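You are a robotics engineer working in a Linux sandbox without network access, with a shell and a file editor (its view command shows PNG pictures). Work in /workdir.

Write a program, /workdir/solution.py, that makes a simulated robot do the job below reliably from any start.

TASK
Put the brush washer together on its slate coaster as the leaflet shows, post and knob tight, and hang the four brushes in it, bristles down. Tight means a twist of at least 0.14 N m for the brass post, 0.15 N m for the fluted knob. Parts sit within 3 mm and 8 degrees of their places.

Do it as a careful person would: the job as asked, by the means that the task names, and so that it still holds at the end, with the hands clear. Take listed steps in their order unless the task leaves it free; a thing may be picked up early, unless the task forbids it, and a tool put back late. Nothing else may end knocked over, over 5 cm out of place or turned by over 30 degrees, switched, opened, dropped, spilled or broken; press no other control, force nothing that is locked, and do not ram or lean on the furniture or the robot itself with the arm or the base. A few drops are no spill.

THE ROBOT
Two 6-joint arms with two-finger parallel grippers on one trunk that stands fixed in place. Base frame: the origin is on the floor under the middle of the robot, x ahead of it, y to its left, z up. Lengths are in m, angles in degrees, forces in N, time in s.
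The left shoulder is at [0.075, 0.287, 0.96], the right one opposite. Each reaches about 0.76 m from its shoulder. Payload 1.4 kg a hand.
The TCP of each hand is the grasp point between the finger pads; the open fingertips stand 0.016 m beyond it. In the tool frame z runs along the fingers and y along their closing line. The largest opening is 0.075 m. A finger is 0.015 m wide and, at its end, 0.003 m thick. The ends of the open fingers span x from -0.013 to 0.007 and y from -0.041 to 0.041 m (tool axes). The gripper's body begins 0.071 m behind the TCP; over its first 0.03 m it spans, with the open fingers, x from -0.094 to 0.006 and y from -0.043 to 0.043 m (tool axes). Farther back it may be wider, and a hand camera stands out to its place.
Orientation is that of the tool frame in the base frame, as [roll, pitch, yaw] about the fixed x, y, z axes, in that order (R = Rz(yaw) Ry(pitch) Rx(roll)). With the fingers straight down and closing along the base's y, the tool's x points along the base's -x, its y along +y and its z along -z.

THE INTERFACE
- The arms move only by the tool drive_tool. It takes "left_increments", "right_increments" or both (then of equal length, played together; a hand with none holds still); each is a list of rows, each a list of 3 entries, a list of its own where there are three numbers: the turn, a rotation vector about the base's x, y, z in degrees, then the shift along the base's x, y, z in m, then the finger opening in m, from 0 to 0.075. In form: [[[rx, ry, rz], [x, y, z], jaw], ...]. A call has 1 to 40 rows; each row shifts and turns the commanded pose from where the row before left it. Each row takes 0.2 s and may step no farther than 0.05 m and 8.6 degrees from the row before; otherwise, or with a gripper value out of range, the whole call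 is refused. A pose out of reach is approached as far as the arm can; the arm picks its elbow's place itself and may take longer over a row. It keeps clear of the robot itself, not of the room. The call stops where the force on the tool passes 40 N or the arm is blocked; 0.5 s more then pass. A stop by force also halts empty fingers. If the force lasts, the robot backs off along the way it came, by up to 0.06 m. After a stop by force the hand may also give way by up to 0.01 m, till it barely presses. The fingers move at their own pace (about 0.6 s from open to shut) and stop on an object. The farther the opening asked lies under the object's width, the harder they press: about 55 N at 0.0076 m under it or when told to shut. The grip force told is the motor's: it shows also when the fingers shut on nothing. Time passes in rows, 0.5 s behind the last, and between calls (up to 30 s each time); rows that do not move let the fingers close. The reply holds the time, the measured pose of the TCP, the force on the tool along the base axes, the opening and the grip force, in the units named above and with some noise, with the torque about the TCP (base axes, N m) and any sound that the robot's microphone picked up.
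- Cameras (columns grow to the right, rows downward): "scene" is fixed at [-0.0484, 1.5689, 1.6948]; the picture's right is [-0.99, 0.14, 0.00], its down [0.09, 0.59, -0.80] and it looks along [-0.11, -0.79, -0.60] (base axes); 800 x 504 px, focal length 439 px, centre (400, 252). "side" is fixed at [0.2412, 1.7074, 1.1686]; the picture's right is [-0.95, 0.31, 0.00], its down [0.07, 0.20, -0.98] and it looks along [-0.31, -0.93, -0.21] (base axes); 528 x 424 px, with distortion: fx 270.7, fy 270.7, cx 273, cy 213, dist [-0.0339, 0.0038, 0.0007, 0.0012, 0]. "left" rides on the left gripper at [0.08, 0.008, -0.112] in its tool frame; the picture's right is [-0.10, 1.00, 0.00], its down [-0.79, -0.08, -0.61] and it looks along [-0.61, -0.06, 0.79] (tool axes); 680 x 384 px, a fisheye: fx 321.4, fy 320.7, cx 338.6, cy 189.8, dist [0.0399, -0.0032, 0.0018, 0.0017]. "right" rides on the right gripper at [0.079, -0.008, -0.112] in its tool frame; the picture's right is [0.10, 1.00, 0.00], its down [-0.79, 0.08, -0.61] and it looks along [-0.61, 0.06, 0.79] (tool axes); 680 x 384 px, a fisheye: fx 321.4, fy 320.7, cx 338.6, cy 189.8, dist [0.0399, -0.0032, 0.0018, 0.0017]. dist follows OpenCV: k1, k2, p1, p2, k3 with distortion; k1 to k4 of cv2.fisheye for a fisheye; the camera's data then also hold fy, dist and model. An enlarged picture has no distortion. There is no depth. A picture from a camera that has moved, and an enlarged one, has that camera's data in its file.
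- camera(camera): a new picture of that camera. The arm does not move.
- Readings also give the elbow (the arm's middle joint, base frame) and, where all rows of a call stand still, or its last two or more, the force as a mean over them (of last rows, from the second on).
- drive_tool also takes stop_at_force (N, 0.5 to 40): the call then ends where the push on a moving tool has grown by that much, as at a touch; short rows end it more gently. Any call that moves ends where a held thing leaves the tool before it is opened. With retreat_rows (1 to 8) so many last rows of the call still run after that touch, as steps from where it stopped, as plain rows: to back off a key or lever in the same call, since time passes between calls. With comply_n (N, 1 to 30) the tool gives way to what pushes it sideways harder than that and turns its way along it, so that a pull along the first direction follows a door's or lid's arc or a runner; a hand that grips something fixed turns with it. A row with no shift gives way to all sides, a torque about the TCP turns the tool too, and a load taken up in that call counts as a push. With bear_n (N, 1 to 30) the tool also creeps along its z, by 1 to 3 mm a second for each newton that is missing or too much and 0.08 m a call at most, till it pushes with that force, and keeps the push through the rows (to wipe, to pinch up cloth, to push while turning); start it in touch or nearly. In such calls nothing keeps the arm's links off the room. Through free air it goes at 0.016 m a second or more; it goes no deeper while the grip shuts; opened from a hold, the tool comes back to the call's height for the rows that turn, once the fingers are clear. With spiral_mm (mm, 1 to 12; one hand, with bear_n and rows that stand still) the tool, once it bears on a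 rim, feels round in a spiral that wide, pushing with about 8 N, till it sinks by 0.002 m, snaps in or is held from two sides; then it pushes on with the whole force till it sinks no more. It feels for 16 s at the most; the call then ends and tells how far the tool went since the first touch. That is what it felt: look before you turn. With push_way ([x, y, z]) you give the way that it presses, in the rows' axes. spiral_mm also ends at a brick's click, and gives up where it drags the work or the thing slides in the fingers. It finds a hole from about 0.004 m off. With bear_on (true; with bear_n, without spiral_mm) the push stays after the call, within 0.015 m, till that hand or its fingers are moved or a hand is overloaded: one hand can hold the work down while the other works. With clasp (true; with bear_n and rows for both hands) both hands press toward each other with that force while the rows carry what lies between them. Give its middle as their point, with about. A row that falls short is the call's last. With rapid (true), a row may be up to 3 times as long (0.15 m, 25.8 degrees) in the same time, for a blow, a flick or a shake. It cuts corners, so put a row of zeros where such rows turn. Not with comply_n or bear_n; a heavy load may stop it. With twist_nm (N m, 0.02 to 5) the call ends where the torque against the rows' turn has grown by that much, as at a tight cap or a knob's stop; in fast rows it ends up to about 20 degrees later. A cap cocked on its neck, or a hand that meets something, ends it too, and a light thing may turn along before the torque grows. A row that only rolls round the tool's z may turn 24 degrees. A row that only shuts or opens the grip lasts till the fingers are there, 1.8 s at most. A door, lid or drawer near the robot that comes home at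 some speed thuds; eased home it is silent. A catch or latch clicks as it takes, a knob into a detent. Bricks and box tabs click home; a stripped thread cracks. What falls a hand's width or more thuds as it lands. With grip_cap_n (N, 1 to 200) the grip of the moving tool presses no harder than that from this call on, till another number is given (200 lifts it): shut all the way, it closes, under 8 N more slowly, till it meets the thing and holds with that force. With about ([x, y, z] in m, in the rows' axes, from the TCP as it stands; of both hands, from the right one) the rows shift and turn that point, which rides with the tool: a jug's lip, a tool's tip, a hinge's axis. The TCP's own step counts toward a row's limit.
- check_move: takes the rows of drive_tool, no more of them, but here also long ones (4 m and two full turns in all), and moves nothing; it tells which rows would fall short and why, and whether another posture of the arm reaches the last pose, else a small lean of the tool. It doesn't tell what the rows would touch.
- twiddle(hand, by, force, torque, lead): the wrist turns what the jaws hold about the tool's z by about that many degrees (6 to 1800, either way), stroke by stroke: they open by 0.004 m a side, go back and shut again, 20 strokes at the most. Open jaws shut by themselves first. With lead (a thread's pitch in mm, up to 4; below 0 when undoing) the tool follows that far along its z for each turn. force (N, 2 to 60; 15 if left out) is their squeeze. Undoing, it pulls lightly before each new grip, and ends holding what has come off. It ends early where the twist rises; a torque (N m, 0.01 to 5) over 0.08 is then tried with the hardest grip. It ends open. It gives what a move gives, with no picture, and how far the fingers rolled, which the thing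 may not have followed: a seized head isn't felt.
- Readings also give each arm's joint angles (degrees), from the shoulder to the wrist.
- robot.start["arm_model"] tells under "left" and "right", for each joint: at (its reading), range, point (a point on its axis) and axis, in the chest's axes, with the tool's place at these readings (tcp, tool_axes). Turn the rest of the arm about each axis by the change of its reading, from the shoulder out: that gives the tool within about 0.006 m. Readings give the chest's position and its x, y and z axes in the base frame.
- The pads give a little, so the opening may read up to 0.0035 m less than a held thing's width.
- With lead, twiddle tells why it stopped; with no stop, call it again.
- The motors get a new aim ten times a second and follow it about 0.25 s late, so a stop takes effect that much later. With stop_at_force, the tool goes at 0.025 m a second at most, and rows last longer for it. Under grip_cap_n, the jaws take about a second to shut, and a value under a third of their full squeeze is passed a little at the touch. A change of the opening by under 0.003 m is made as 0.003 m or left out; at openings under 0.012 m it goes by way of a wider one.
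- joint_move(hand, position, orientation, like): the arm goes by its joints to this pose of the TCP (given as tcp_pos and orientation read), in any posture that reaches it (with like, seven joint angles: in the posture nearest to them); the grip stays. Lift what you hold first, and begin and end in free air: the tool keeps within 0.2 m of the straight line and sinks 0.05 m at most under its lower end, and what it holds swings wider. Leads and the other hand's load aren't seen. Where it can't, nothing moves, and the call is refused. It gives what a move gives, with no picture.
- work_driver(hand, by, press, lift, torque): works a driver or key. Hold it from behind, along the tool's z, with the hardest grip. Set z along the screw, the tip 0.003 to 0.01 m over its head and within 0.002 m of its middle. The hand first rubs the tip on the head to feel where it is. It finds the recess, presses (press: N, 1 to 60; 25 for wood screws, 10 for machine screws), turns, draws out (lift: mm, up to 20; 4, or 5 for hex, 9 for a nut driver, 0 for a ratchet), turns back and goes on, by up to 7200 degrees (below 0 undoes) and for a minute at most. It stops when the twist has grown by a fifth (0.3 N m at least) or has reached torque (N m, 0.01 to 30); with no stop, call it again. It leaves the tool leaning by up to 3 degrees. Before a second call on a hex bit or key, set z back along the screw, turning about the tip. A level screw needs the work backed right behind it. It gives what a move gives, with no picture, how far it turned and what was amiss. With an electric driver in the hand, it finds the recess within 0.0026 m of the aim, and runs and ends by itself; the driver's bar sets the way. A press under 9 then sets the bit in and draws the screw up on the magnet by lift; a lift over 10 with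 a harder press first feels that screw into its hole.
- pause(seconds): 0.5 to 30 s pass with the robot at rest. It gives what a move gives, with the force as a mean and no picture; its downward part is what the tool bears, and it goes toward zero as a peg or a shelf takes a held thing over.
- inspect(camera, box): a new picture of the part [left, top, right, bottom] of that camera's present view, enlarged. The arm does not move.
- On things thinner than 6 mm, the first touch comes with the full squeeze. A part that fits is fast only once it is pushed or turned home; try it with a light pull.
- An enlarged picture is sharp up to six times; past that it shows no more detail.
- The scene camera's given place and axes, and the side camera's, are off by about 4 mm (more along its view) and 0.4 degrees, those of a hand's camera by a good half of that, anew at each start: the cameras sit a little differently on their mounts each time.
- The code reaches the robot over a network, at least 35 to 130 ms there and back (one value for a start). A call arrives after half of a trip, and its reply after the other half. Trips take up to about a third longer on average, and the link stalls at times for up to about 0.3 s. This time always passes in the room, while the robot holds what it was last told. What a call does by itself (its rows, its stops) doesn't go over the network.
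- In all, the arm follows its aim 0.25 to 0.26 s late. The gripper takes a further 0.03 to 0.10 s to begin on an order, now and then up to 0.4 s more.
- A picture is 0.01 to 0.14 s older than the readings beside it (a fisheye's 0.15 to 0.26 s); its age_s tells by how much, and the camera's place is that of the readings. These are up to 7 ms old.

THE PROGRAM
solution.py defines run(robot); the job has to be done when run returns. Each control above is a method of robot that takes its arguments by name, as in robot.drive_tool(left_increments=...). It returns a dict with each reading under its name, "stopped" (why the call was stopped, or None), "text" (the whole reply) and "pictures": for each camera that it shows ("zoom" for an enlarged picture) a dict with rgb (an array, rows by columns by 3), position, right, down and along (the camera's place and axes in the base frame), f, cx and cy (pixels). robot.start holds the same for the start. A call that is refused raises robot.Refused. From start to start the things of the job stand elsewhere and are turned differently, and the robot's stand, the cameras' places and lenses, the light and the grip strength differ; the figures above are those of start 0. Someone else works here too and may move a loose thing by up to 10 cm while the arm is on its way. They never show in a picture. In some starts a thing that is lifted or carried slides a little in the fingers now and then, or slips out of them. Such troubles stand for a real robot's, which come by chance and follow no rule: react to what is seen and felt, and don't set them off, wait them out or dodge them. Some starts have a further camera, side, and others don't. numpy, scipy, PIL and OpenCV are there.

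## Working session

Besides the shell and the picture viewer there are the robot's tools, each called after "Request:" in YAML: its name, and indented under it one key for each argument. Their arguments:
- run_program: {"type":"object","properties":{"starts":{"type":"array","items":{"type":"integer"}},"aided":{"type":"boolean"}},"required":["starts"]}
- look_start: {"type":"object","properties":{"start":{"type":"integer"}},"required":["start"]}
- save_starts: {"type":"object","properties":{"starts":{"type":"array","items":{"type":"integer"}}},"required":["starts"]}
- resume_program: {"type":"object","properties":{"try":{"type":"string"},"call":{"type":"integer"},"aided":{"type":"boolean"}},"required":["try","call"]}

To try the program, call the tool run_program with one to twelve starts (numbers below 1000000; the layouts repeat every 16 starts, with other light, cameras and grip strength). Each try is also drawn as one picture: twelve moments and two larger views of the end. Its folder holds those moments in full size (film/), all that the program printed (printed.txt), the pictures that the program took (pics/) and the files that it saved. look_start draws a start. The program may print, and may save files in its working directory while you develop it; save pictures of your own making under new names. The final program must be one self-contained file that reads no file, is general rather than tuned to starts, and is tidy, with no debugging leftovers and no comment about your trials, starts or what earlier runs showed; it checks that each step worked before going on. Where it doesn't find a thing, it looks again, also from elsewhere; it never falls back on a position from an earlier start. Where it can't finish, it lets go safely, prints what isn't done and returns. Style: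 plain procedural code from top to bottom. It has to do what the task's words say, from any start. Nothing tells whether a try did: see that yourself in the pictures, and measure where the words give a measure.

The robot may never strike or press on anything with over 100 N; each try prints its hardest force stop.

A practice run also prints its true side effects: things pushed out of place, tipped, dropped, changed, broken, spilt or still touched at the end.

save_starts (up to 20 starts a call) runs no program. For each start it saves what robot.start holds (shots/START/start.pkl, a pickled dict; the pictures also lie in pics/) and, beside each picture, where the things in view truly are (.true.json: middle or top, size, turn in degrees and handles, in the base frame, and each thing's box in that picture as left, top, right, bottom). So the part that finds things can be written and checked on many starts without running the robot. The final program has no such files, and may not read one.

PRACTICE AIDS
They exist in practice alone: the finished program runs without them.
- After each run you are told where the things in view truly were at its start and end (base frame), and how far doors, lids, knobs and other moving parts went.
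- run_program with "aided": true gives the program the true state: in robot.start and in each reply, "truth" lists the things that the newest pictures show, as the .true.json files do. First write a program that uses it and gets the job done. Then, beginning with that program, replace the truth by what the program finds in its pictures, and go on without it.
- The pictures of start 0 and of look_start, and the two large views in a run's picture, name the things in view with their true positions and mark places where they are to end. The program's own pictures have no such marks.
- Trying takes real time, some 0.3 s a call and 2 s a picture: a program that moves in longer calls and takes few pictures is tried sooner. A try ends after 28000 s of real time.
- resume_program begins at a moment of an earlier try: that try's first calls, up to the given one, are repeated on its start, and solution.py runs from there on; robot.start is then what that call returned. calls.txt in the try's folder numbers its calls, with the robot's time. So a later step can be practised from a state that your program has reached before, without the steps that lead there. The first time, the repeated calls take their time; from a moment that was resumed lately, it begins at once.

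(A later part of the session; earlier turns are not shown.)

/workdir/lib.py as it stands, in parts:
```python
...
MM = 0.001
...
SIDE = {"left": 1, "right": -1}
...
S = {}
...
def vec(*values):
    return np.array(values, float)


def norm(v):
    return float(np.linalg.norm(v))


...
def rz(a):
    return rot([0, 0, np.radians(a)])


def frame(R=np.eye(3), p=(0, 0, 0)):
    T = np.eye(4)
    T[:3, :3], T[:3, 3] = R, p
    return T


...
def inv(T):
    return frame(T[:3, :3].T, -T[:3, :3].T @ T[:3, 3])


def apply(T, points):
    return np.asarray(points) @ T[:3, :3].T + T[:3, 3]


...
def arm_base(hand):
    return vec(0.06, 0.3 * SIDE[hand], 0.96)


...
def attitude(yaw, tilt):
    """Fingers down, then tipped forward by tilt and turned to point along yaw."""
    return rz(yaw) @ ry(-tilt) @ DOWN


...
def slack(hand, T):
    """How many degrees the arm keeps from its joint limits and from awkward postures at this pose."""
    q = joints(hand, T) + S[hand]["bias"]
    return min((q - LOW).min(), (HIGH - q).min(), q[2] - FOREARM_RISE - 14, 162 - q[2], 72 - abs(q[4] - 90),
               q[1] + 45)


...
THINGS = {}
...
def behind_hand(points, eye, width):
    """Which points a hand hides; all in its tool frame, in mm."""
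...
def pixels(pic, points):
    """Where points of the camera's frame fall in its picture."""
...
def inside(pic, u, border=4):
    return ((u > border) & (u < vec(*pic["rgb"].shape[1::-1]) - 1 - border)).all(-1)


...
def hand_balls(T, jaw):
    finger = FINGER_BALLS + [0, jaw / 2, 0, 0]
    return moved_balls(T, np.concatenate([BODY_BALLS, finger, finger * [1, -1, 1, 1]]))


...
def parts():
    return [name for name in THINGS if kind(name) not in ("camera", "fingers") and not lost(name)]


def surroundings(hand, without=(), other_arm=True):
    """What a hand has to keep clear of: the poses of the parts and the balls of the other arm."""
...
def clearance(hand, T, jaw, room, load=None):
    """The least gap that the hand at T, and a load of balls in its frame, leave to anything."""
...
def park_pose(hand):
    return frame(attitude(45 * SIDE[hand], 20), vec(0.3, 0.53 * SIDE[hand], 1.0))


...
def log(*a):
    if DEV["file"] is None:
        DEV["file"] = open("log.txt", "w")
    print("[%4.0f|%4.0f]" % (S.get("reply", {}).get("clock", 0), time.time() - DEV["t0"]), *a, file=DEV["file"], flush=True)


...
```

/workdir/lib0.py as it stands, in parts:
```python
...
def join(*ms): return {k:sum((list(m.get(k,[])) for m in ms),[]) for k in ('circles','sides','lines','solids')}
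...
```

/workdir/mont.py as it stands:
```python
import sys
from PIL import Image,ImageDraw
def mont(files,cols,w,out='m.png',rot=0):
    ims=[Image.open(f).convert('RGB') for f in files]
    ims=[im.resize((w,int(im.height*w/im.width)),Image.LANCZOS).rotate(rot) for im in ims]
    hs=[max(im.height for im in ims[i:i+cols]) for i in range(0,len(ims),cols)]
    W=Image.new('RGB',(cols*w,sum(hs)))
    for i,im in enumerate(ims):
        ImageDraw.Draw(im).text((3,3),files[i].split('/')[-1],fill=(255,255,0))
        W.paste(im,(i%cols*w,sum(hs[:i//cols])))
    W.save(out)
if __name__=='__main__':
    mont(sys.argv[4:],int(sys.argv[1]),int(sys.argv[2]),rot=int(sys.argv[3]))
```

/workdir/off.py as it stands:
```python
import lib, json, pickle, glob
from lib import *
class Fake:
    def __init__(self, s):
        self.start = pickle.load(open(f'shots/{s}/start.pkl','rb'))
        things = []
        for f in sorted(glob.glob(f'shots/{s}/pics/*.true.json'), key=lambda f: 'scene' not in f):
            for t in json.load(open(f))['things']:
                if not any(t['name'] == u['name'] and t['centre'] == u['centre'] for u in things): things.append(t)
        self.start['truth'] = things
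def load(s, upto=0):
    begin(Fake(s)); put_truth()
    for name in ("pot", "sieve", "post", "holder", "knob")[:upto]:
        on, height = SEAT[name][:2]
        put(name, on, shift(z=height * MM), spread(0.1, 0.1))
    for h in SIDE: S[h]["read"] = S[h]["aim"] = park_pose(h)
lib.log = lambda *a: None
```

```bash
cd /workdir && ./lg 020_start2 "zzz" 190 | sed -n '/plan brush 0/,$p' | sed -E 's/ \| (holder|pot) \[.*//' ; echo;  ./lg 020_start3 "zzz" 190 | sed -n '/plan brush 1/,/placed brush 1/p' | sed -E 's/ \| (holder|pot) \[.*//'
```

```text
[ 476|1064] plan brush 0 ((2.411), 'right', 85, (-0.000)) ((2.411), 'right', 85, (-0.000))
[ 480|1070] fit105 right x2.9 sur 7 brush 0 0.79/327 d4.4mm 0.3deg
[ 480|1070] truth: brush 0 [-0. -1. 1.] z753 tilt 90/90 yaw -85.0
[ 481|1073] fit106 right x2.5 sur 3 brush 0 0.88/375 d1.9mm 0.1deg
[ 481|1073] truth: brush 0 [-0. -1. 1.] z753 tilt 90/90 yaw -85.0
[ 487|1081] gripped brush 0 0.010 [ 0.13 0.03 -0.05 0.83 -0.41 0.85]
[ 488|1088] fit107 right x1.8 sur 4 brush 0 0.81/271 d5.1mm 1.3deg
[ 488|1088] truth: brush 0 [ 0. -3. 3.] z788 tilt 91/91 yaw -85.0
[ 498|1114] fit108 right x1.8 sur 2 brush 0 0.91/274 d0.6mm 0.3deg
[ 498|1114] truth: brush 0 [3. 5. 4.] z878 tilt 0/2 yaw -14.0
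[ 503|1124] fit109 left x2.1 sur 12 brush 0 0.89/259 d9.7mm 1.3deg | holder 0.35/354 d2.5mm 0.2deg | pot 0.89/150 d2.4mm 0.2deg
[ 503|1124] fit110 left x2.1 sur 8 brush 0 0.89/259 d9.7mm 1.3deg | pot 0.89/149 d2.6mm 0.1deg
[ 503|1124] truth: brush 0 [-0. -0. -1.] z878 tilt 1/2 yaw -14.0
[ 504|1126] step 88.0 [-1.18 3.17 85.83] 0.7 lag [0.19 1.7 2.82] [-5.1, -3.1, 0.4]
[ 505|1127] step 84.0 [ 1.57 -3.64 87.49] 1.0 lag [-1.19 0.51 -0.72] [-0.2, 0.2, 1.7]
[ 505|1129] fit111 left x2.2 sur 17 brush 0 0.91/258 d0.6mm 0.7deg | holder 0.31/361 d1.5mm 0.5deg | pot 0.44/146 d1.9mm 0.5deg
[ 505|1129] fit112 left x2.2 sur 2 brush 0 0.91/258 d0.6mm 0.6deg | pot 0.93/151 d0.7mm 0.0deg
[ 505|1129] truth: brush 0 [ 1. -0. -1.] z874 tilt 1/1 yaw -14.0
[ 506|1130] step 81.0 [ 0.22 -1.78 82.15] 0.4 lag [-1.89 0.16 -1.73] [4.0, 3.4, -0.3]
[ 507|1131] step 79.0 [-0.63 1.8 77.39] 0.2 lag [-1.13 0.75 -0.09] [2.0, 2.6, 1.1]
[ 507|1133] fit113 left x2.4 sur 14 brush 0 0.84/272 d1.2mm 0.5deg | holder 0.34/369 d1.5mm 0.3deg | pot 0.39/148 d1.9mm 0.3deg
[ 507|1133] fit114 left x2.4 sur 2 brush 0 0.85/272 d1.0mm 0.3deg | pot 0.92/151 d0.1mm 0.0deg
[ 507|1133] truth: brush 0 [ 1. -1. -1.] z864 tilt 0/0 yaw -14.0
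[ 508|1134] step 78.0 [ 0.97 2.16 76.13] 0.2 lag [0.94 0.11 1.82] [-1.8, -1.1, 0.2]
[ 508|1136] fit115 left x2.4 sur 31 brush 0 0.85/270 d0.3mm 0.2deg | holder 0.40/352 d1.3mm 0.2deg | pot 0.94/160 d1.1mm 0.2deg
[ 508|1136] fit116 left x2.4 sur 1 brush 0 0.85/271 d0.2mm 0.2deg | pot 0.93/152 d0.2mm 0.0deg
[ 508|1136] truth: brush 0 [ 1. -0. -1.] z863 tilt 0/0 yaw -14.0
[ 509|1138] step 78.0 [ 0.79 0.12 78.47] 0.4 lag [ 1.35 -0.35 1.37] [-1.4, -0.4, -1.0]
[ 509|1139] fit117 left x2.4 sur 19 brush 0 0.87/267 d1.0mm 0.1deg | holder 0.33/352 d0.5mm 0.2deg | pot 0.95/157 d0.6mm 0.1deg
[ 509|1139] fit118 left x2.4 sur 1 brush 0 0.87/267 d1.0mm 0.1deg | pot 0.93/152 d0.2mm 0.0deg
[ 509|1139] truth: brush 0 [ 1. -2. -1.] z865 tilt 0/0 yaw -14.0
[ 510|1141] step 73.0 [ 0.91 -0.87 75.06] 0.5 lag [ 0.8 -1.52 -0.56] [-1.5, 0.3, 1.4]
[ 511|1143] step 59.2 [ 0.86 -1.9 61.41] 0.6 lag [ 0.35 -2.46 -2.53] [-0.7, 0.3, 2.6]
[ 511|1145] fit119 left x2.6 sur 26 brush 0 0.78/282 d0.7mm 0.1deg | holder 0.39/357 d0.9mm 0.2deg | pot 0.94/164 d0.8mm 0.1deg
[ 511|1145] fit120 left x2.6 sur 1 brush 0 0.77/277 d0.8mm 0.1deg | pot 0.92/158 d0.1mm 0.0deg
[ 511|1145] truth: brush 0 [ 1. -2. -2.] z849 tilt 1/0 yaw -14.0
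[ 513|1147] step 45.4 [-0.48 -1.67 45.88] 0.5 lag [-0.47 -1.77 -2.96] [-1.0, -0.7, 1.9]
[ 514|1149] step 31.6 [-1.64 -2.24 33.61] 0.7 lag [-2.08 -1.6 -4.95] [0.1, 0.2, 0.9]
[ 514|1150] fit121 left x2.9 sur 20 brush 0 0.87/275 d0.9mm 0.1deg | holder 0.35/377 d0.7mm 0.2deg | pot 0.95/273 d0.3mm 0.1deg
[ 514|1151] fit122 left x2.9 sur 1 brush 0 0.86/264 d0.9mm 0.2deg | pot 0.94/274 d0.2mm 0.1deg
[ 514|1151] truth: brush 0 [ 1. -1. -2.] z821 tilt 1/1 yaw -14.0
[ 515|1153] step 17.8 [-2.72 -3.21 17.94] 0.3 lag [-5.18 -0.02 -4.87] [-2.9, -1.6, 3.1]
[ 516|1155] step 4.0 [-0.23 -2.16 5.88] 0.6 lag [-6.49 0.17 -6.72] [0.9, 0.3, 2.2]
[ 516|1156] fit123 left x2.9 sur 17 brush 0 0.63/248 d1.5mm 0.4deg | holder 0.41/363 d0.8mm 0.1deg | pot 0.94/433 d0.5mm 0.0deg
[ 516|1156] fit124 left x2.9 sur 2 brush 0 0.66/238 d1.5mm 0.4deg | pot 0.94/432 d0.5mm 0.0deg
[ 516|1156] truth: brush 0 [ 1. -1. -1.] z793 tilt 1/1 yaw -14.0
[ 517|1158] step 4.0 [-0.12 -1.74 4.53] 0.6 lag [-7.14 0.41 -7.19] [1.4, -0.5, 2.1]
[ 517|1160] fit125 left x2.9 sur 31 brush 0 0.71/260 d1.7mm 1.0deg | holder 0.33/346 d1.6mm 0.1deg | pot 0.96/434 d0.6mm 0.0deg
[ 517|1160] fit126 left x2.9 sur 3 brush 0 0.72/247 d1.2mm 0.7deg | pot 0.94/434 d0.6mm 0.0deg
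[ 517|1160] truth: brush 0 [ 0. 1. -1.] z792 tilt 1/1 yaw -15.0
[ 520|1164] TEXT heard: thud
[ 520|1166] fit127 left x2.9 sur 14 brush 0 0.44/264 d2.2mm 1.2deg | holder 0.37/381 d1.0mm 0.0deg | pot 0.95/454 d0.4mm 0.0deg
[ 520|1166] fit128 left x2.9 sur 6 brush 0 0.41/265 d1.5mm 2.1deg | pot 0.95/450 d0.4mm 0.0deg
[ 520|1166] fit129 left x2.9 sur 0 pot 0.95/450 d0.4mm 0.0deg
[ 520|1166] truth: pot [ 1. 1. -0.] z756 tilt 0/0 yaw -173.0
[ 520|1166] placed brush 0 False (0.001, (-3.866e-05), 0.411)
[ 520|1166] TROUBLE brush 0 the brush 0 does not sit in its place

[ 536|1191] plan brush 1 ((4.841), 'right', 80, (-5.312e-05)) ((5.376), 'right', 90, (-5.312e-05))
[ 543|1198] fit117 right x3.2 sur 3 brush 1 0.94/284 d2.0mm 0.5deg
[ 543|1198] truth: brush 1 [ 0. -1. 0.] z753 tilt 90/90 yaw -97.0
[ 544|1202] fit118 right x2.5 sur 10 brush 1 0.97/368 d1.6mm 1.0deg
[ 544|1202] truth: brush 1 [ 0. -1. 0.] z753 tilt 90/90 yaw -97.0
[ 548|1206] gripped brush 1 0.01 [ 0.04 0.22 0.26 -0.63 -0.38 2.51]
[ 549|1210] fit119 right x1.8 sur 1 brush 1 0.92/271 d2.7mm 1.0deg
[ 549|1210] truth: brush 1 [-0. -1. 2.] z792 tilt 92/91 yaw -98.0
[ 556|1226] fit120 right x1.9 sur 4 brush 1 0.96/286 d2.8mm 0.0deg
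[ 556|1226] truth: brush 1 [-1. -4. -1.] z887 tilt 1/2 yaw 10.0
[ 557|1230] fit121 left x1.8 sur 43 brush 1 0.89/218 d2.5mm 1.9deg | holder 0.75/361 d1.2mm 0.0deg | pot 0.95/141 d1.3mm 0.1deg
[ 557|1230] truth: brush 1 [-1. -6. -1.] z887 tilt 2/2 yaw 10.0
[ 558|1232] step 88.0 [ 1.42 2.67 89.9 ] 0.8 lag [-1.56 1.98 -6.63] [-2.0, -3.9, 1.4]
[ 559|1234] step 84.0 [ 0.53 -0.69 84.44] 0.3 lag [-1.77 2.07 -6.8 ] [-1.0, -0.7, 0.8]
[ 559|1236] fit122 left x1.9 sur 8 brush 1 0.79/206 d2.4mm 0.5deg | holder 0.83/370 d0.4mm 0.1deg | pot 0.96/139 d0.4mm 0.0deg
[ 559|1236] truth: brush 1 [-1. -6. -1.] z872 tilt 0/1 yaw 11.0
[ 560|1238] step 81.0 [ 0.03 -0.77 80.85] 0.3 lag [-2.49 2.37 -6.54] [-0.5, 0.4, 2.1]
[ 561|1240] step 79.0 [ 0.16 -0.5 79.54] 0.2 lag [-2.68 2.77 -7.09] [0.0, -0.6, 3.1]
[ 561|1242] fit123 left x2.0 sur 10 brush 1 0.77/233 d0.8mm 0.3deg | holder 0.82/376 d0.3mm 0.0deg | pot 0.96/141 d0.4mm 0.0deg
[ 561|1242] truth: brush 1 [-0. -5. -1.] z867 tilt 0/1 yaw 11.0
[ 562|1244] step 73.0 [ 2. -0.22 74.31] 0.4 lag [-3.22 2.4 -8.46] [0.0, 0.2, 3.0]
[ 563|1248] step 59.2 [ 9.43 1.9 72.77] 3.4 lag [ -3.24 -0.19 -22.37] [-0.8, -1.4, 5.8]
[ 563|1250] fit124 left x2.0 sur 4 brush 1 0.89/226 d1.0mm 0.2deg | holder 0.84/391 d0.4mm 0.0deg | pot 0.98/138 d0.3mm 0.0deg
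[ 563|1250] truth: brush 1 [ 1. -4. -1.] z861 tilt 4/2 yaw 11.0
[ 565|1253] step 91.0 [-10.89 -1.84 72.95] 2.9 lag [-2.01 3.59 -2.61] [-3.9, -2.7, -1.8]
[ 565|1255] fit125 right x1.8 sur 16 brush 1 0.87/270 d2.5mm 1.4deg
[ 565|1255] truth: brush 1 [ 0. -5. -1.] z859 tilt 3/1 yaw 9.0
[ 565|1257] fit126 left x2.1 sur 13 brush 1 0.82/146 d2.5mm 1.1deg | holder 0.84/385 d0.5mm 0.0deg | pot 0.99/141 d0.5mm 0.0deg
[ 565|1257] truth: brush 1 [-0. -6. -2.] z859 tilt 3/1 yaw 9.0
[ 566|1260] step 88.0 [-0.23 -2.37 85.48] 0.6 lag [-3.43 3.75 0.15] [0.4, 0.1, -2.1]
[ 567|1262] step 84.0 [ 4.33 -1.87 88.03] 0.9 lag [-5.92 3.44 -4.03] [4.2, 3.5, 0.1]
[ 567|1264] fit127 left x1.9 sur 11 brush 1 0.78/237 d2.8mm 0.7deg | holder 0.86/366 d0.3mm 0.0deg | pot 0.99/138 d0.4mm 0.0deg
[ 567|1264] truth: brush 1 [-0. -6. -1.] z875 tilt 1/3 yaw 9.0
[ 568|1265] step 81.0 [-1.41 2.7 81.75] 0.2 lag [-3.2 2.97 -4.82] [1.0, 1.0, 1.2]
[ 569|1266] step 79.0 [-0.64 1.15 78.63] 0.3 lag [-2.56 2.19 -4.37] [-0.1, 0.0, 1.4]
[ 569|1268] fit128 left x2.0 sur 3 brush 1 0.77/162 d1.2mm 0.1deg | holder 0.85/374 d0.4mm 0.0deg | pot 0.97/141 d0.3mm 0.0deg
[ 569|1268] truth: brush 1 [-0. -6. -1.] z866 tilt 0/2 yaw 9.0
[ 570|1269] step 78.0 [-0.27 0.87 78.05] 0.4 lag [-1.73 1.75 -4.42] [-1.1, 0.1, -0.3]
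[ 570|1270] fit129 left x2.0 sur 4 brush 1 0.78/195 d1.0mm 0.1deg | holder 0.87/373 d0.4mm 0.0deg | pot 0.97/141 d0.3mm 0.0deg
[ 570|1270] truth: brush 1 [-0. -6. -1.] z865 tilt 1/2 yaw 9.0
[ 571|1272] step 73.0 [ 0.76 -1.01 74.93] 0.3 lag [-2.44 2.23 -6.34] [0.1, 0.0, 2.0]
[ 572|1273] step 59.2 [ 9.1 0.71 72.97] 3.1 lag [ -2.91 0.88 -20.46] [-0.5, -1.0, 5.3]
[ 572|1275] fit130 left x2.0 sur 3 brush 1 0.89/225 d2.0mm 0.5deg | holder 0.84/390 d0.3mm 0.0deg | pot 0.99/139 d0.2mm 0.0deg
[ 572|1275] truth: brush 1 [ 0. -3. -1.] z861 tilt 3/3 yaw 9.0
[ 574|1277] step 91.0 [-7.84 -1.17 75.14] 2.6 lag [-2.03 2.66 -3.11] [0.3, -0.1, -2.3]
[ 574|1279] fit131 right x1.8 sur 7 brush 1 0.86/265 d1.9mm 1.3deg
[ 574|1279] truth: brush 1 [-1. -4. -1.] z861 tilt 3/2 yaw 7.0
[ 574|1280] fit132 left x2.0 sur 19 brush 1 0.78/169 d2.9mm 1.3deg | holder 0.87/388 d0.3mm 0.0deg | pot 0.98/142 d0.3mm 0.0deg
[ 574|1280] truth: brush 1 [-1. -6. -2.] z861 tilt 3/2 yaw 7.0
[ 575|1281] step 88.0 [ 2.44 -2.4 88.54] 0.6 lag [-3.73 2.06 -3.22] [2.8, 0.9, 0.1]
[ 576|1282] step 84.0 [ 0.6 -0.67 85.43] 0.3 lag [-4.06 2.77 -4.45] [0.6, 0.4, 0.9]
[ 576|1284] fit133 left x1.9 sur 9 brush 1 0.77/226 d1.7mm 0.7deg | holder 0.87/369 d0.3mm 0.0deg | pot 0.99/141 d0.3mm 0.0deg
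[ 576|1284] truth: brush 1 [-1. -7. -1.] z873 tilt 1/3 yaw 6.0
[ 577|1285] step 81.0 [-0.86 0.37 81.77] 0.2 lag [-3.2 3.84 -5.27] [0.5, -0.2, 1.2]
[ 578|1286] step 79.0 [ 0.16 0.96 80.15] 0.4 lag [-2.35 3.33 -6.43] [1.1, 0.1, 1.5]
[ 578|1287] fit134 left x2.0 sur 4 brush 1 0.76/193 d0.6mm 0.2deg | holder 0.86/375 d0.3mm 0.0deg | pot 0.98/141 d0.2mm 0.0deg
[ 578|1287] truth: brush 1 [-1. -6. -1.] z868 tilt 1/3 yaw 6.0
[ 579|1288] step 73.0 [ 0.18 1.57 73.89] 0.6 lag [-1. 2.4 -7.43] [1.8, 0.0, 2.2]
[ 580|1290] step 59.2 [ 3.4 0.17 61.69] 1.1 lag [-1.74 1.71 -9.98] [1.2, -0.2, 1.9]
[ 580|1291] fit135 left x2.2 sur 7 brush 1 0.72/127 d2.6mm 0.6deg | holder 0.85/394 d0.3mm 0.0deg | pot 0.99/145 d0.2mm 0.0deg
[ 580|1291] truth: brush 1 [-0. -7. -2.] z849 tilt 1/4 yaw 5.0
[ 581|1293] step 45.4 [ 1.35 -1.4 47.08] 0.4 lag [ -2.46 1.79 -11.24] [0.4, 0.8, -0.6]
[ 582|1295] step 31.6 [ 1.47 -1.77 29.77] 0.5 lag [-4.7 1.37 -9.52] [0.2, 0.5, 1.4]
[ 582|1296] fit136 left x2.6 sur 10 brush 1 0.49/114 d4.2mm 0.9deg | holder 0.90/442 d0.3mm 0.0deg | pot 0.97/148 d0.3mm 0.0deg
[ 582|1296] truth: brush 1 [ -1. -11. -4.] z818 tilt 1/7 yaw -4.0
[ 583|1298] step 17.8 [ 0.92 -0.18 17.69] 0.4 lag [-3.98 1.28 -8.39] [0.8, -1.8, 2.2]
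[ 584|1300] step 4.0 [2.41 0.72 5.19] 0.8 lag [-4.24 -0.55 -9.68] [-1.4, -0.8, 1.7]
[ 584|1302] fit137 left x2.9 sur 8 brush 1 0.46/133 d3.6mm 0.5deg | holder 0.89/455 d0.2mm 0.0deg | pot 0.94/193 d0.5mm 0.0deg
[ 584|1302] truth: brush 1 [ 2. -10. -2.] z794 tilt 1/8 yaw -5.0
[ 585|1304] step 4.0 [ 4.93 -2.12 5.16] 1.3 lag [ -6.66 -1.41 -10.98] [-0.4, 1.1, 1.5]
[ 585|1306] fit138 left x2.9 sur 3 brush 1 0.46/120 d1.1mm 0.3deg | holder 0.90/456 d0.4mm 0.0deg | pot 0.94/193 d0.4mm 0.0deg
[ 585|1306] truth: brush 1 [ 2. -10. -3.] z794 tilt 2/8 yaw -5.0
[ 588|1310] fit139 left x2.9 sur 21 brush 1 0.50/142 d4.6mm 2.6deg | holder 0.90/481 d0.4mm 0.0deg | pot 0.93/212 d0.5mm 0.1deg
[ 588|1310] truth: brush 1 [ -8. -17. 1.] z786 tilt 3/12 yaw -3.0
[ 588|1310] placed brush 1 True (0.004, (0.000), 2.830)
```

```bash
cd /workdir && python3 mont.py 3 620 0 runs/020_start2/fit109.jpg runs/020_start2/fit121.jpg runs/020_start13/fit143.jpg runs/020_start3/fit120.jpg runs/020_start3/fit121.jpg runs/020_start3/fit136.jpg; ./lg 020_start2 "zzz" 190 | grep -B1 -A1 -E "holder [0-9]" | sed -n '/\[ 4[3-7]/p' | tail -n 12
```

```text
[ 440| 980] stroke 190 push 2.5 twist [0.19] h 0.00 knob -129/0/874 holder 70/0/852 brass -96/0/800 pot 121/0/756 coaster 74/0/740
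[ 443| 986] fit099 left x2.6 sur 4 knob 0.82/306 d1.0mm 0.1deg | pot 0.82/591 d0.9mm 0.1deg | coaster 0.80/579 d0.7mm 0.1deg
[ 443| 986] truth: knob [-0. 0. 0.] z874 tilt 0/0 yaw -129.0 | pot [-0. 0. -0.] z756 tilt 0/0 yaw 121.0 | coaster [0. 1. 0.] z740 tilt 0/0 yaw 74.0
[ 443| 986] fit100 left x2.6 sur 41 holder 0.86/644 d0.6mm 0.0deg
[ 443| 986] truth: holder [-0. 0. -0.] z852 tilt 0/0 yaw 70.0
[ 456|1022] truth: knob [-0. 0. 0.] z874 tilt 0/0 yaw 42.0 | pot [-0. 0. -0.] z756 tilt 0/0 yaw -64.0 | coaster [0. 1. 0.] z740 tilt 0/0 yaw 74.0
[ 456|1022] fit102 left x2.6 sur 9 holder 0.24/588 d0.3mm 0.1deg
[ 472|1057] stroke 129 push 19.0 twist [0.36, 0.37, 0.34, 0.42, 0.33] h -0.24 knob -87/0/874 holder 131/0/852 brass -33/0/800 pot -174/0/756 coaster 74/0/740
[ 476|1063] fit103 left x3.6 sur 3 knob 0.86/296 d1.2mm 0.1deg | pot 0.85/553 d1.3mm 0.0deg | coaster 0.89/369 d1.2mm 0.1deg
[ 476|1063] truth: knob [-1. 1. 0.] z874 tilt 0/0 yaw -87.0 | pot [-1. 1. -0.] z756 tilt 0/0 yaw -174.0 | coaster [0. 0. 0.] z740 tilt 0/0 yaw 74.0
[ 476|1064] fit104 left x3.6 sur 16 holder 0.23/722 d0.6mm 0.0deg
[ 476|1064] CHECKPOINT knobtight clock 475.9
```

View /workdir/m.png

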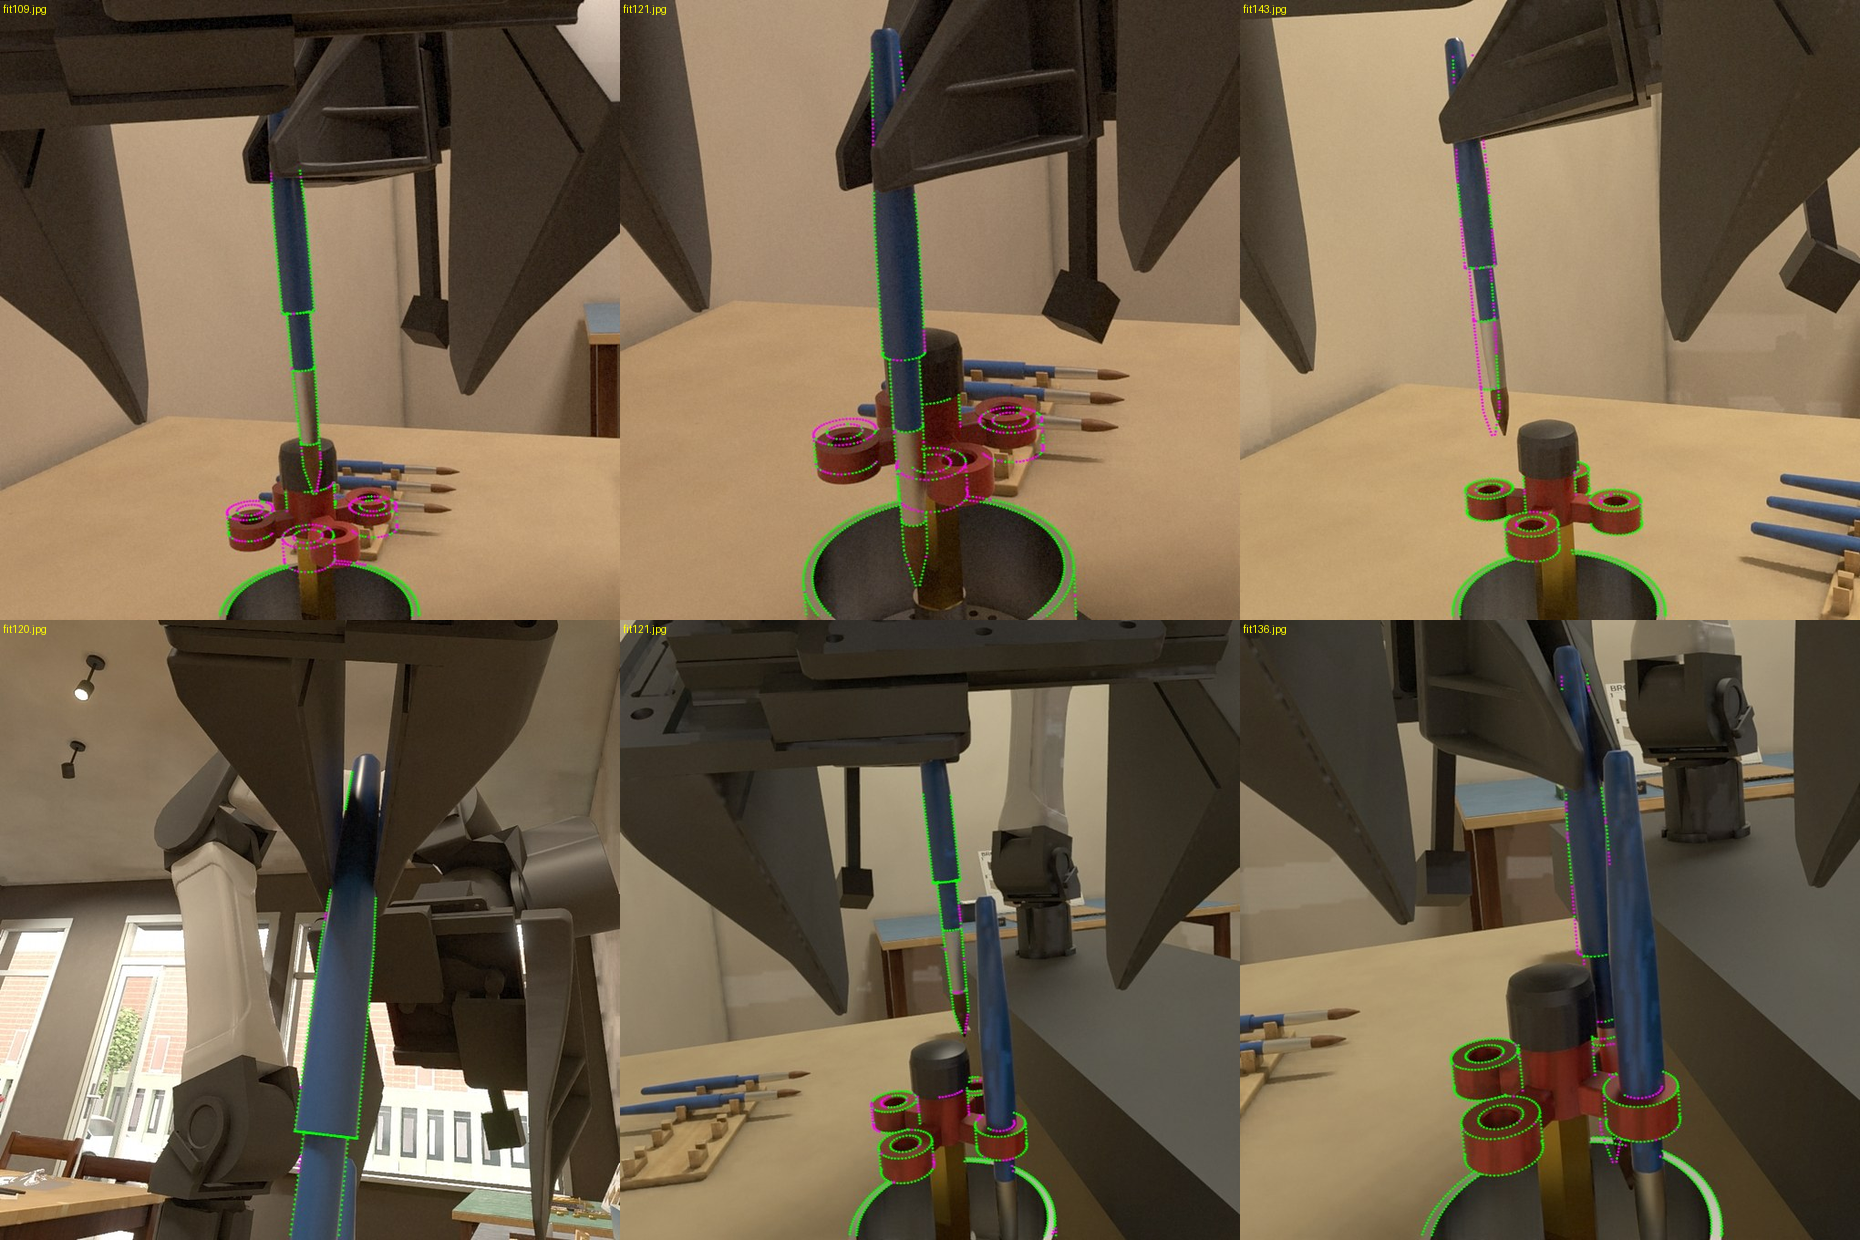

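```bash
cd /workdir && python3 - <<'E'
import glob,re,collections,numpy as np
M=collections.defaultdict(list); sur=[]
for f in sorted(glob.glob('runs/020_*/log.txt')):
    for l in open(f):
        if re.search(r' fit\d+',l):
            sur.append(float(re.search(r'sur (\d+)',l)[1]))
            for n,m,c in re.findall(r'([a-z]+)(?: \d| left| right)? (\d\.\d\d)/(\d+)',l):
                M[n].append(float(m))
for n,v in M.items(): print(n.ljust(8),len(v),np.histogram(v,[0,.3,.4,.5,.6,.65,.7,.75,.8,.9,1.01])[0])
print(np.percentile(sur,[50,80,90,95,99]))
E
for s in 1 2 3 6 9 10 13; do echo == $s; ./lg 020_start$s "fit|truth" 200 | awk '/plan /{printf "\n%s %s:", $4,$5} /step/{printf "."} /step (26|66|48|22|91)\.0/{printf "R"} /placed/{printf " placed"}'; echo; done
python3 mont.py 3 620 0 runs/020_start2/fit100.jpg runs/020_start2/fit102.jpg runs/020_start2/fit104.jpg
```

```text
fingers  72 [ 0  0  0  0  0  0  0  1 24 47]
coaster  436 [  2   0   0   0   0   0  13   9 366  46]
sieve    154 [ 1  0  0  0  0  2  9 17 40 85]
holder   253 [ 15  15   2   2   3   6   5  13  92 100]
post     261 [  0   0   1   3   5   5   7   9  57 174]
brush    289 [  1   1   5   7   7  16  28  37 115  72]
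pot      603 [  4   2   5   3   3   6   7   5 109 459]
knob     163 [ 0  0  0  4  7 10  4 21 79 38]
[ 3.   10.   18.   28.   58.68]
== 1

plan pot:......... placed
plan sieve:................... placed
plan post:.......... placed
plan holder:......... placed
plan knob:
== 2

plan pot:....... placed
plan sieve:.......... placed
plan post:.......... placed
plan holder:.......... placed
plan knob:........ placed
brush 0:............. placed
== 3

plan pot:....... placed
plan sieve:............. placed
plan post:........ placed
plan holder:.......... placed
plan knob:....... placed
brush 0:............ placed
brush 1:.......R........R........... placed
brush 2:.......R........... placed
== 6

plan pot:........ placed
plan sieve:............ placed
plan post:....... placed
plan holder:......... placed
plan knob:....... placed
brush 0:........... placed
brush 1:........... placed
brush 2:........... placed
brush 3:........... placed
== 9

plan pot:........ placed
plan sieve:............ placed
plan post:.......... placed
plan holder:......... placed
plan knob:
== 10

plan pot:....... placed
plan sieve:.......... placed
plan post:........ placed
plan holder:..
== 13

plan pot:...........R......... placed
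plan sieve:............. placed
plan post:......... placed
plan holder:............ placed
plan knob:....... placed
brush 0:
```

View /workdir/m.png

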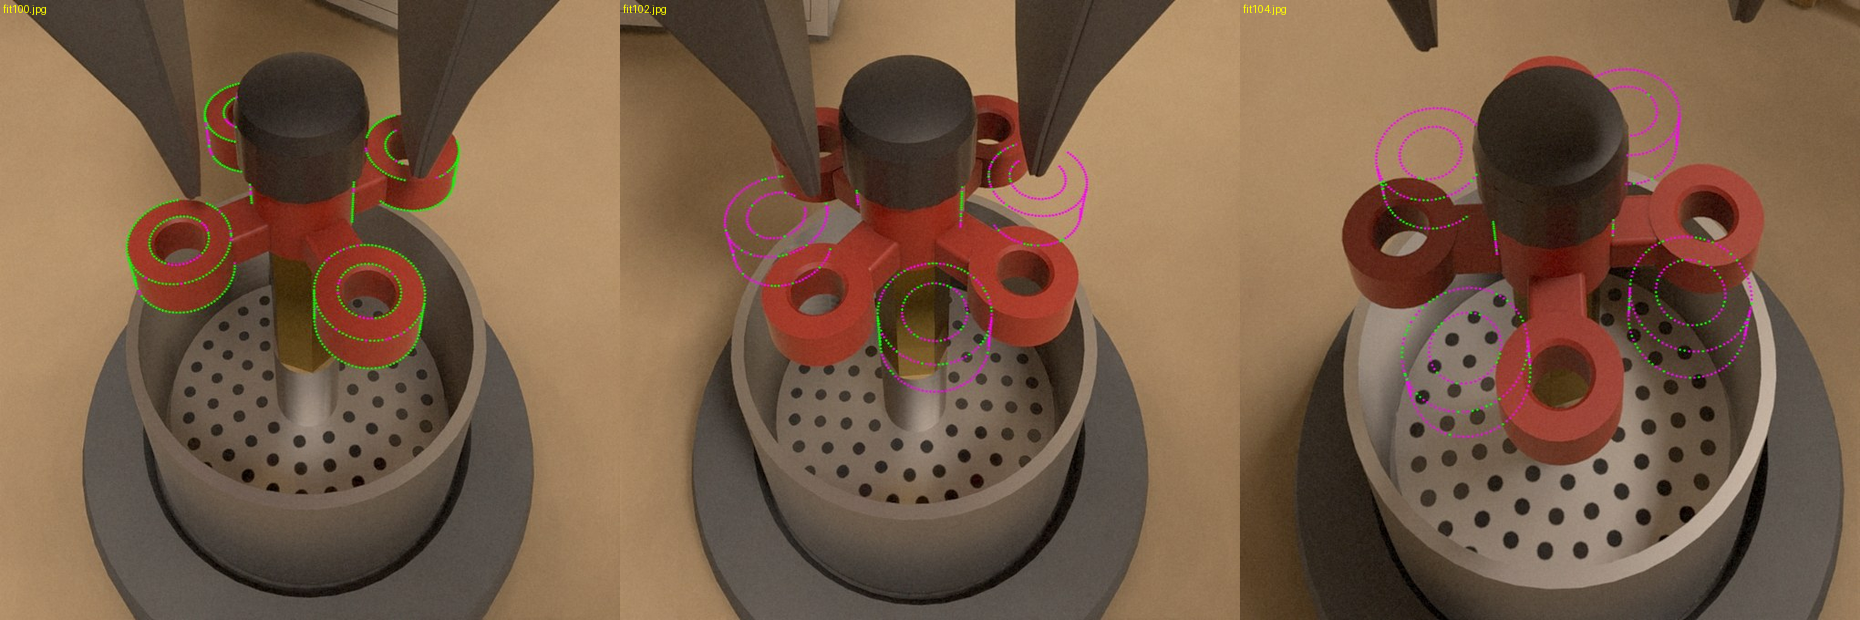

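```bash
cd /workdir && ls runs/020_start2/pics | grep -E "(left|right).png" | head; python3 mont.py 4 480 1 $(for s in 0 2 6 9 12; do ls runs/020_start$s/pics/*_{left,right}.png | grep -v 000_ | sort | head -4; done); cat mont.py | head -20
```

```text
000_left.png
000_right.png
002_left.png
004_left.png
008_right.png
010_right.png
440_left.png
441_right.png
import sys
from PIL import Image,ImageDraw
def mont(files,cols,w,out='m.png',rot=0):
    ims=[Image.open(f).convert('RGB') for f in files]
    ims=[im.resize((w,int(im.height*w/im.width)),Image.LANCZOS).rotate(rot) for im in ims]
    hs=[max(im.height for im in ims[i:i+cols]) for i in range(0,len(ims),cols)]
    W=Image.new('RGB',(cols*w,sum(hs)))
    for i,im in enumerate(ims):
        ImageDraw.Draw(im).text((3,3),files[i].split('/')[-1],fill=(255,255,0))
        W.paste(im,(i%cols*w,sum(hs[:i//cols])))
    W.save(out)
if __name__=='__main__':
    mont(sys.argv[4:],int(sys.argv[1]),int(sys.argv[2]),rot=int(sys.argv[3]))
```

View /workdir/m.png

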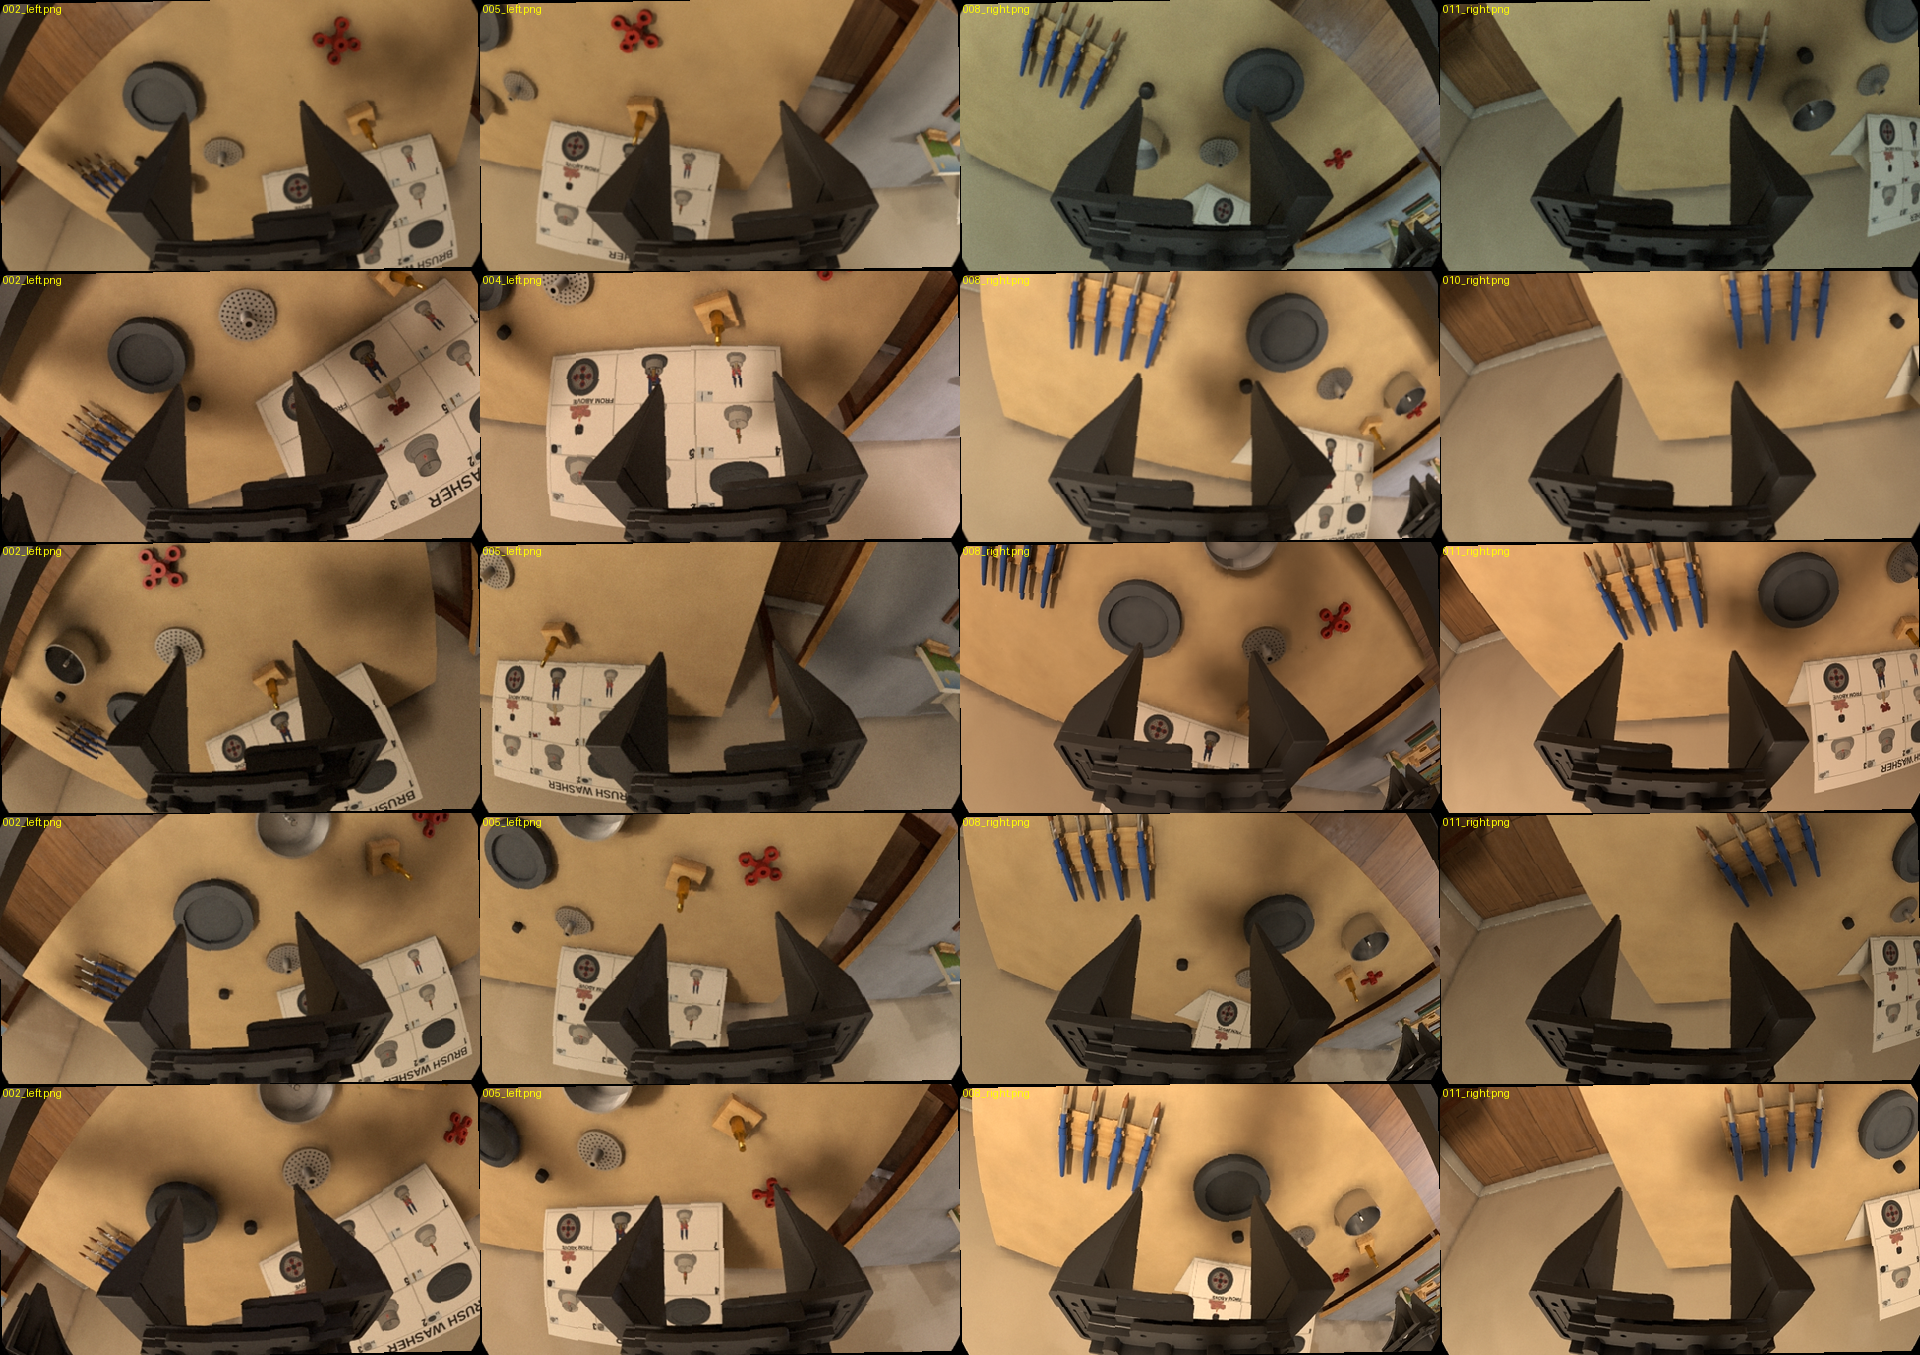

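```bash
cd /workdir && cat > t.py <<'E'
from off import *
import itertools
load(0)
for h in SIDE: S[h]['read']=park_pose(h)
THINGS_=dict(THINGS)
for n in parts(): THINGS[n]['lost']=True
def cover(T):
    cam=T@THINGS['camera left']['at']
    g=np.array([(x,y,0.75) for x in np.arange(0.19,0.7,0.03) for y in np.arange(0.66,-0.3,-0.03)])
    loc=apply(inv(cam),g); pic=dict(S['left']['lens'],rgb=np.zeros((384,680,3)))
    ok=inside(pic,pixels(pic,loc),25)&(loc[:,2]>0)&(np.linalg.norm(loc,axis=1)<0.55)
    ok&=~behind_hand(apply(inv(T),g)/MM,inv(T)[:3,:3]@(cam[:3,3]-T[:3,3])/MM,75)
    return ok
room=surroundings('left')
opts=[]
for az,r,z,tilt,roll in itertools.product(range(-60,61,15),(0.18,0.22,0.26,0.3,0.36,0.42),(0.92,0.96,1.0,1.04),(-10,0,10),(-90,-60,-30,0,30,60,90)):
    T=frame(attitude(az,tilt)@rz(roll),arm_base('left')+rz(az)[:,0]*r+vec(0,0,z-0.96))
    if slack('left',T)>10 and clearance('left',T,0.075,room)>0.03 and hand_balls(T,0.075)[:,0].max()<0.5: opts.append(((az,r,z,tilt,roll),T,cover(T)))
print(len(opts))
seen=np.zeros(len(opts[0][2]))
for i in range(5):
    o=max(opts,key=lambda o:(o[2]*0.3**seen).sum()*(1-abs(o[0][4])/600)); seen+=o[2]; print(o[0],o[1][:3,3],o[2].mean(),(seen>0).mean(),(seen>1).mean())
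print('\n'.join(''.join('%d'%v for v in row) for row in seen.reshape(17,-1)[::-1]))
E
python3 t.py; python3 - <<'E'
import json,glob
for s in range(16):
    for f in sorted(glob.glob(f'/workdir/shots/{s}/pics/*.true.json')):
        t=[t for t in json.load(open(f))['things'] if 'leaf' in t['name']]
        if t: print(s,{k:v for k,v in t[0].items() if k not in('name','box')}); break
E
```

```text
1498
(-15, 0.26, 0.92, 10, 0) [0.31 0.23 0.92] 0.4889705882352941 0.4889705882352941 0.0
(-30, 0.36, 0.96, 0, -60) [0.37 0.12 0.96] 0.4724264705882353 0.7352941176470589 0.2261029411764706
(0, 0.22, 0.92, -10, 0) [0.28 0.3  0.92] 0.43933823529411764 0.8511029411764706 0.45036764705882354
(-30, 0.36, 0.92, 10, 0) [0.37 0.12 0.92] 0.43566176470588236 0.9172794117647058 0.6231617647058824
(15, 0.3, 0.92, 10, -30) [0.35 0.38 0.92] 0.3915441176470588 0.9577205882352942 0.7518382352941176
00011110212233444321212222210000
00111121222333444322322222221000
11112222223333444432332222222100
11122222224333444433332222221110
12322222323433444433422222211111
22332222333333444443322322111111
12332222223444554433223332211111
11133233323334553333233433221221
11123433334443343332344344331111
11122443334443332334444433322111
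22222444434333322344433333322111
22222333332333323333333333322111
22222333322222333222233333322111
22222333222222212222223333322211
22222332222221111122222333222211
22222322222211111111222233221111
11111211111000000111112222111110
2 {'centre': [0.608, 0.316, 0.873], 'size': [0.42, 0.193, 0.265], 'yaw': -83.0, 'tilt': 0, 'foot_top_z': [0.74, 1.005]}
8 {'centre': [0.628, 0.416, 0.873], 'size': [0.42, 0.193, 0.265], 'yaw': -78.0, 'tilt': 0, 'foot_top_z': [0.74, 1.005]}
11 {'centre': [0.682, 0.293, 0.873], 'size': [0.42, 0.193, 0.265], 'yaw': -87.0, 'tilt': 0, 'foot_top_z': [0.74, 1.005]}
14 {'centre': [0.753, 0.294, 0.873], 'size': [0.42, 0.193, 0.265], 'yaw': -83.0, 'tilt': 0, 'foot_top_z': [0.74, 1.005]}
15 {'centre': [0.652, 0.227, 0.873], 'size': [0.42, 0.193, 0.265], 'yaw': -85.0, 'tilt': 0, 'foot_top_z': [0.74, 1.005]}
```

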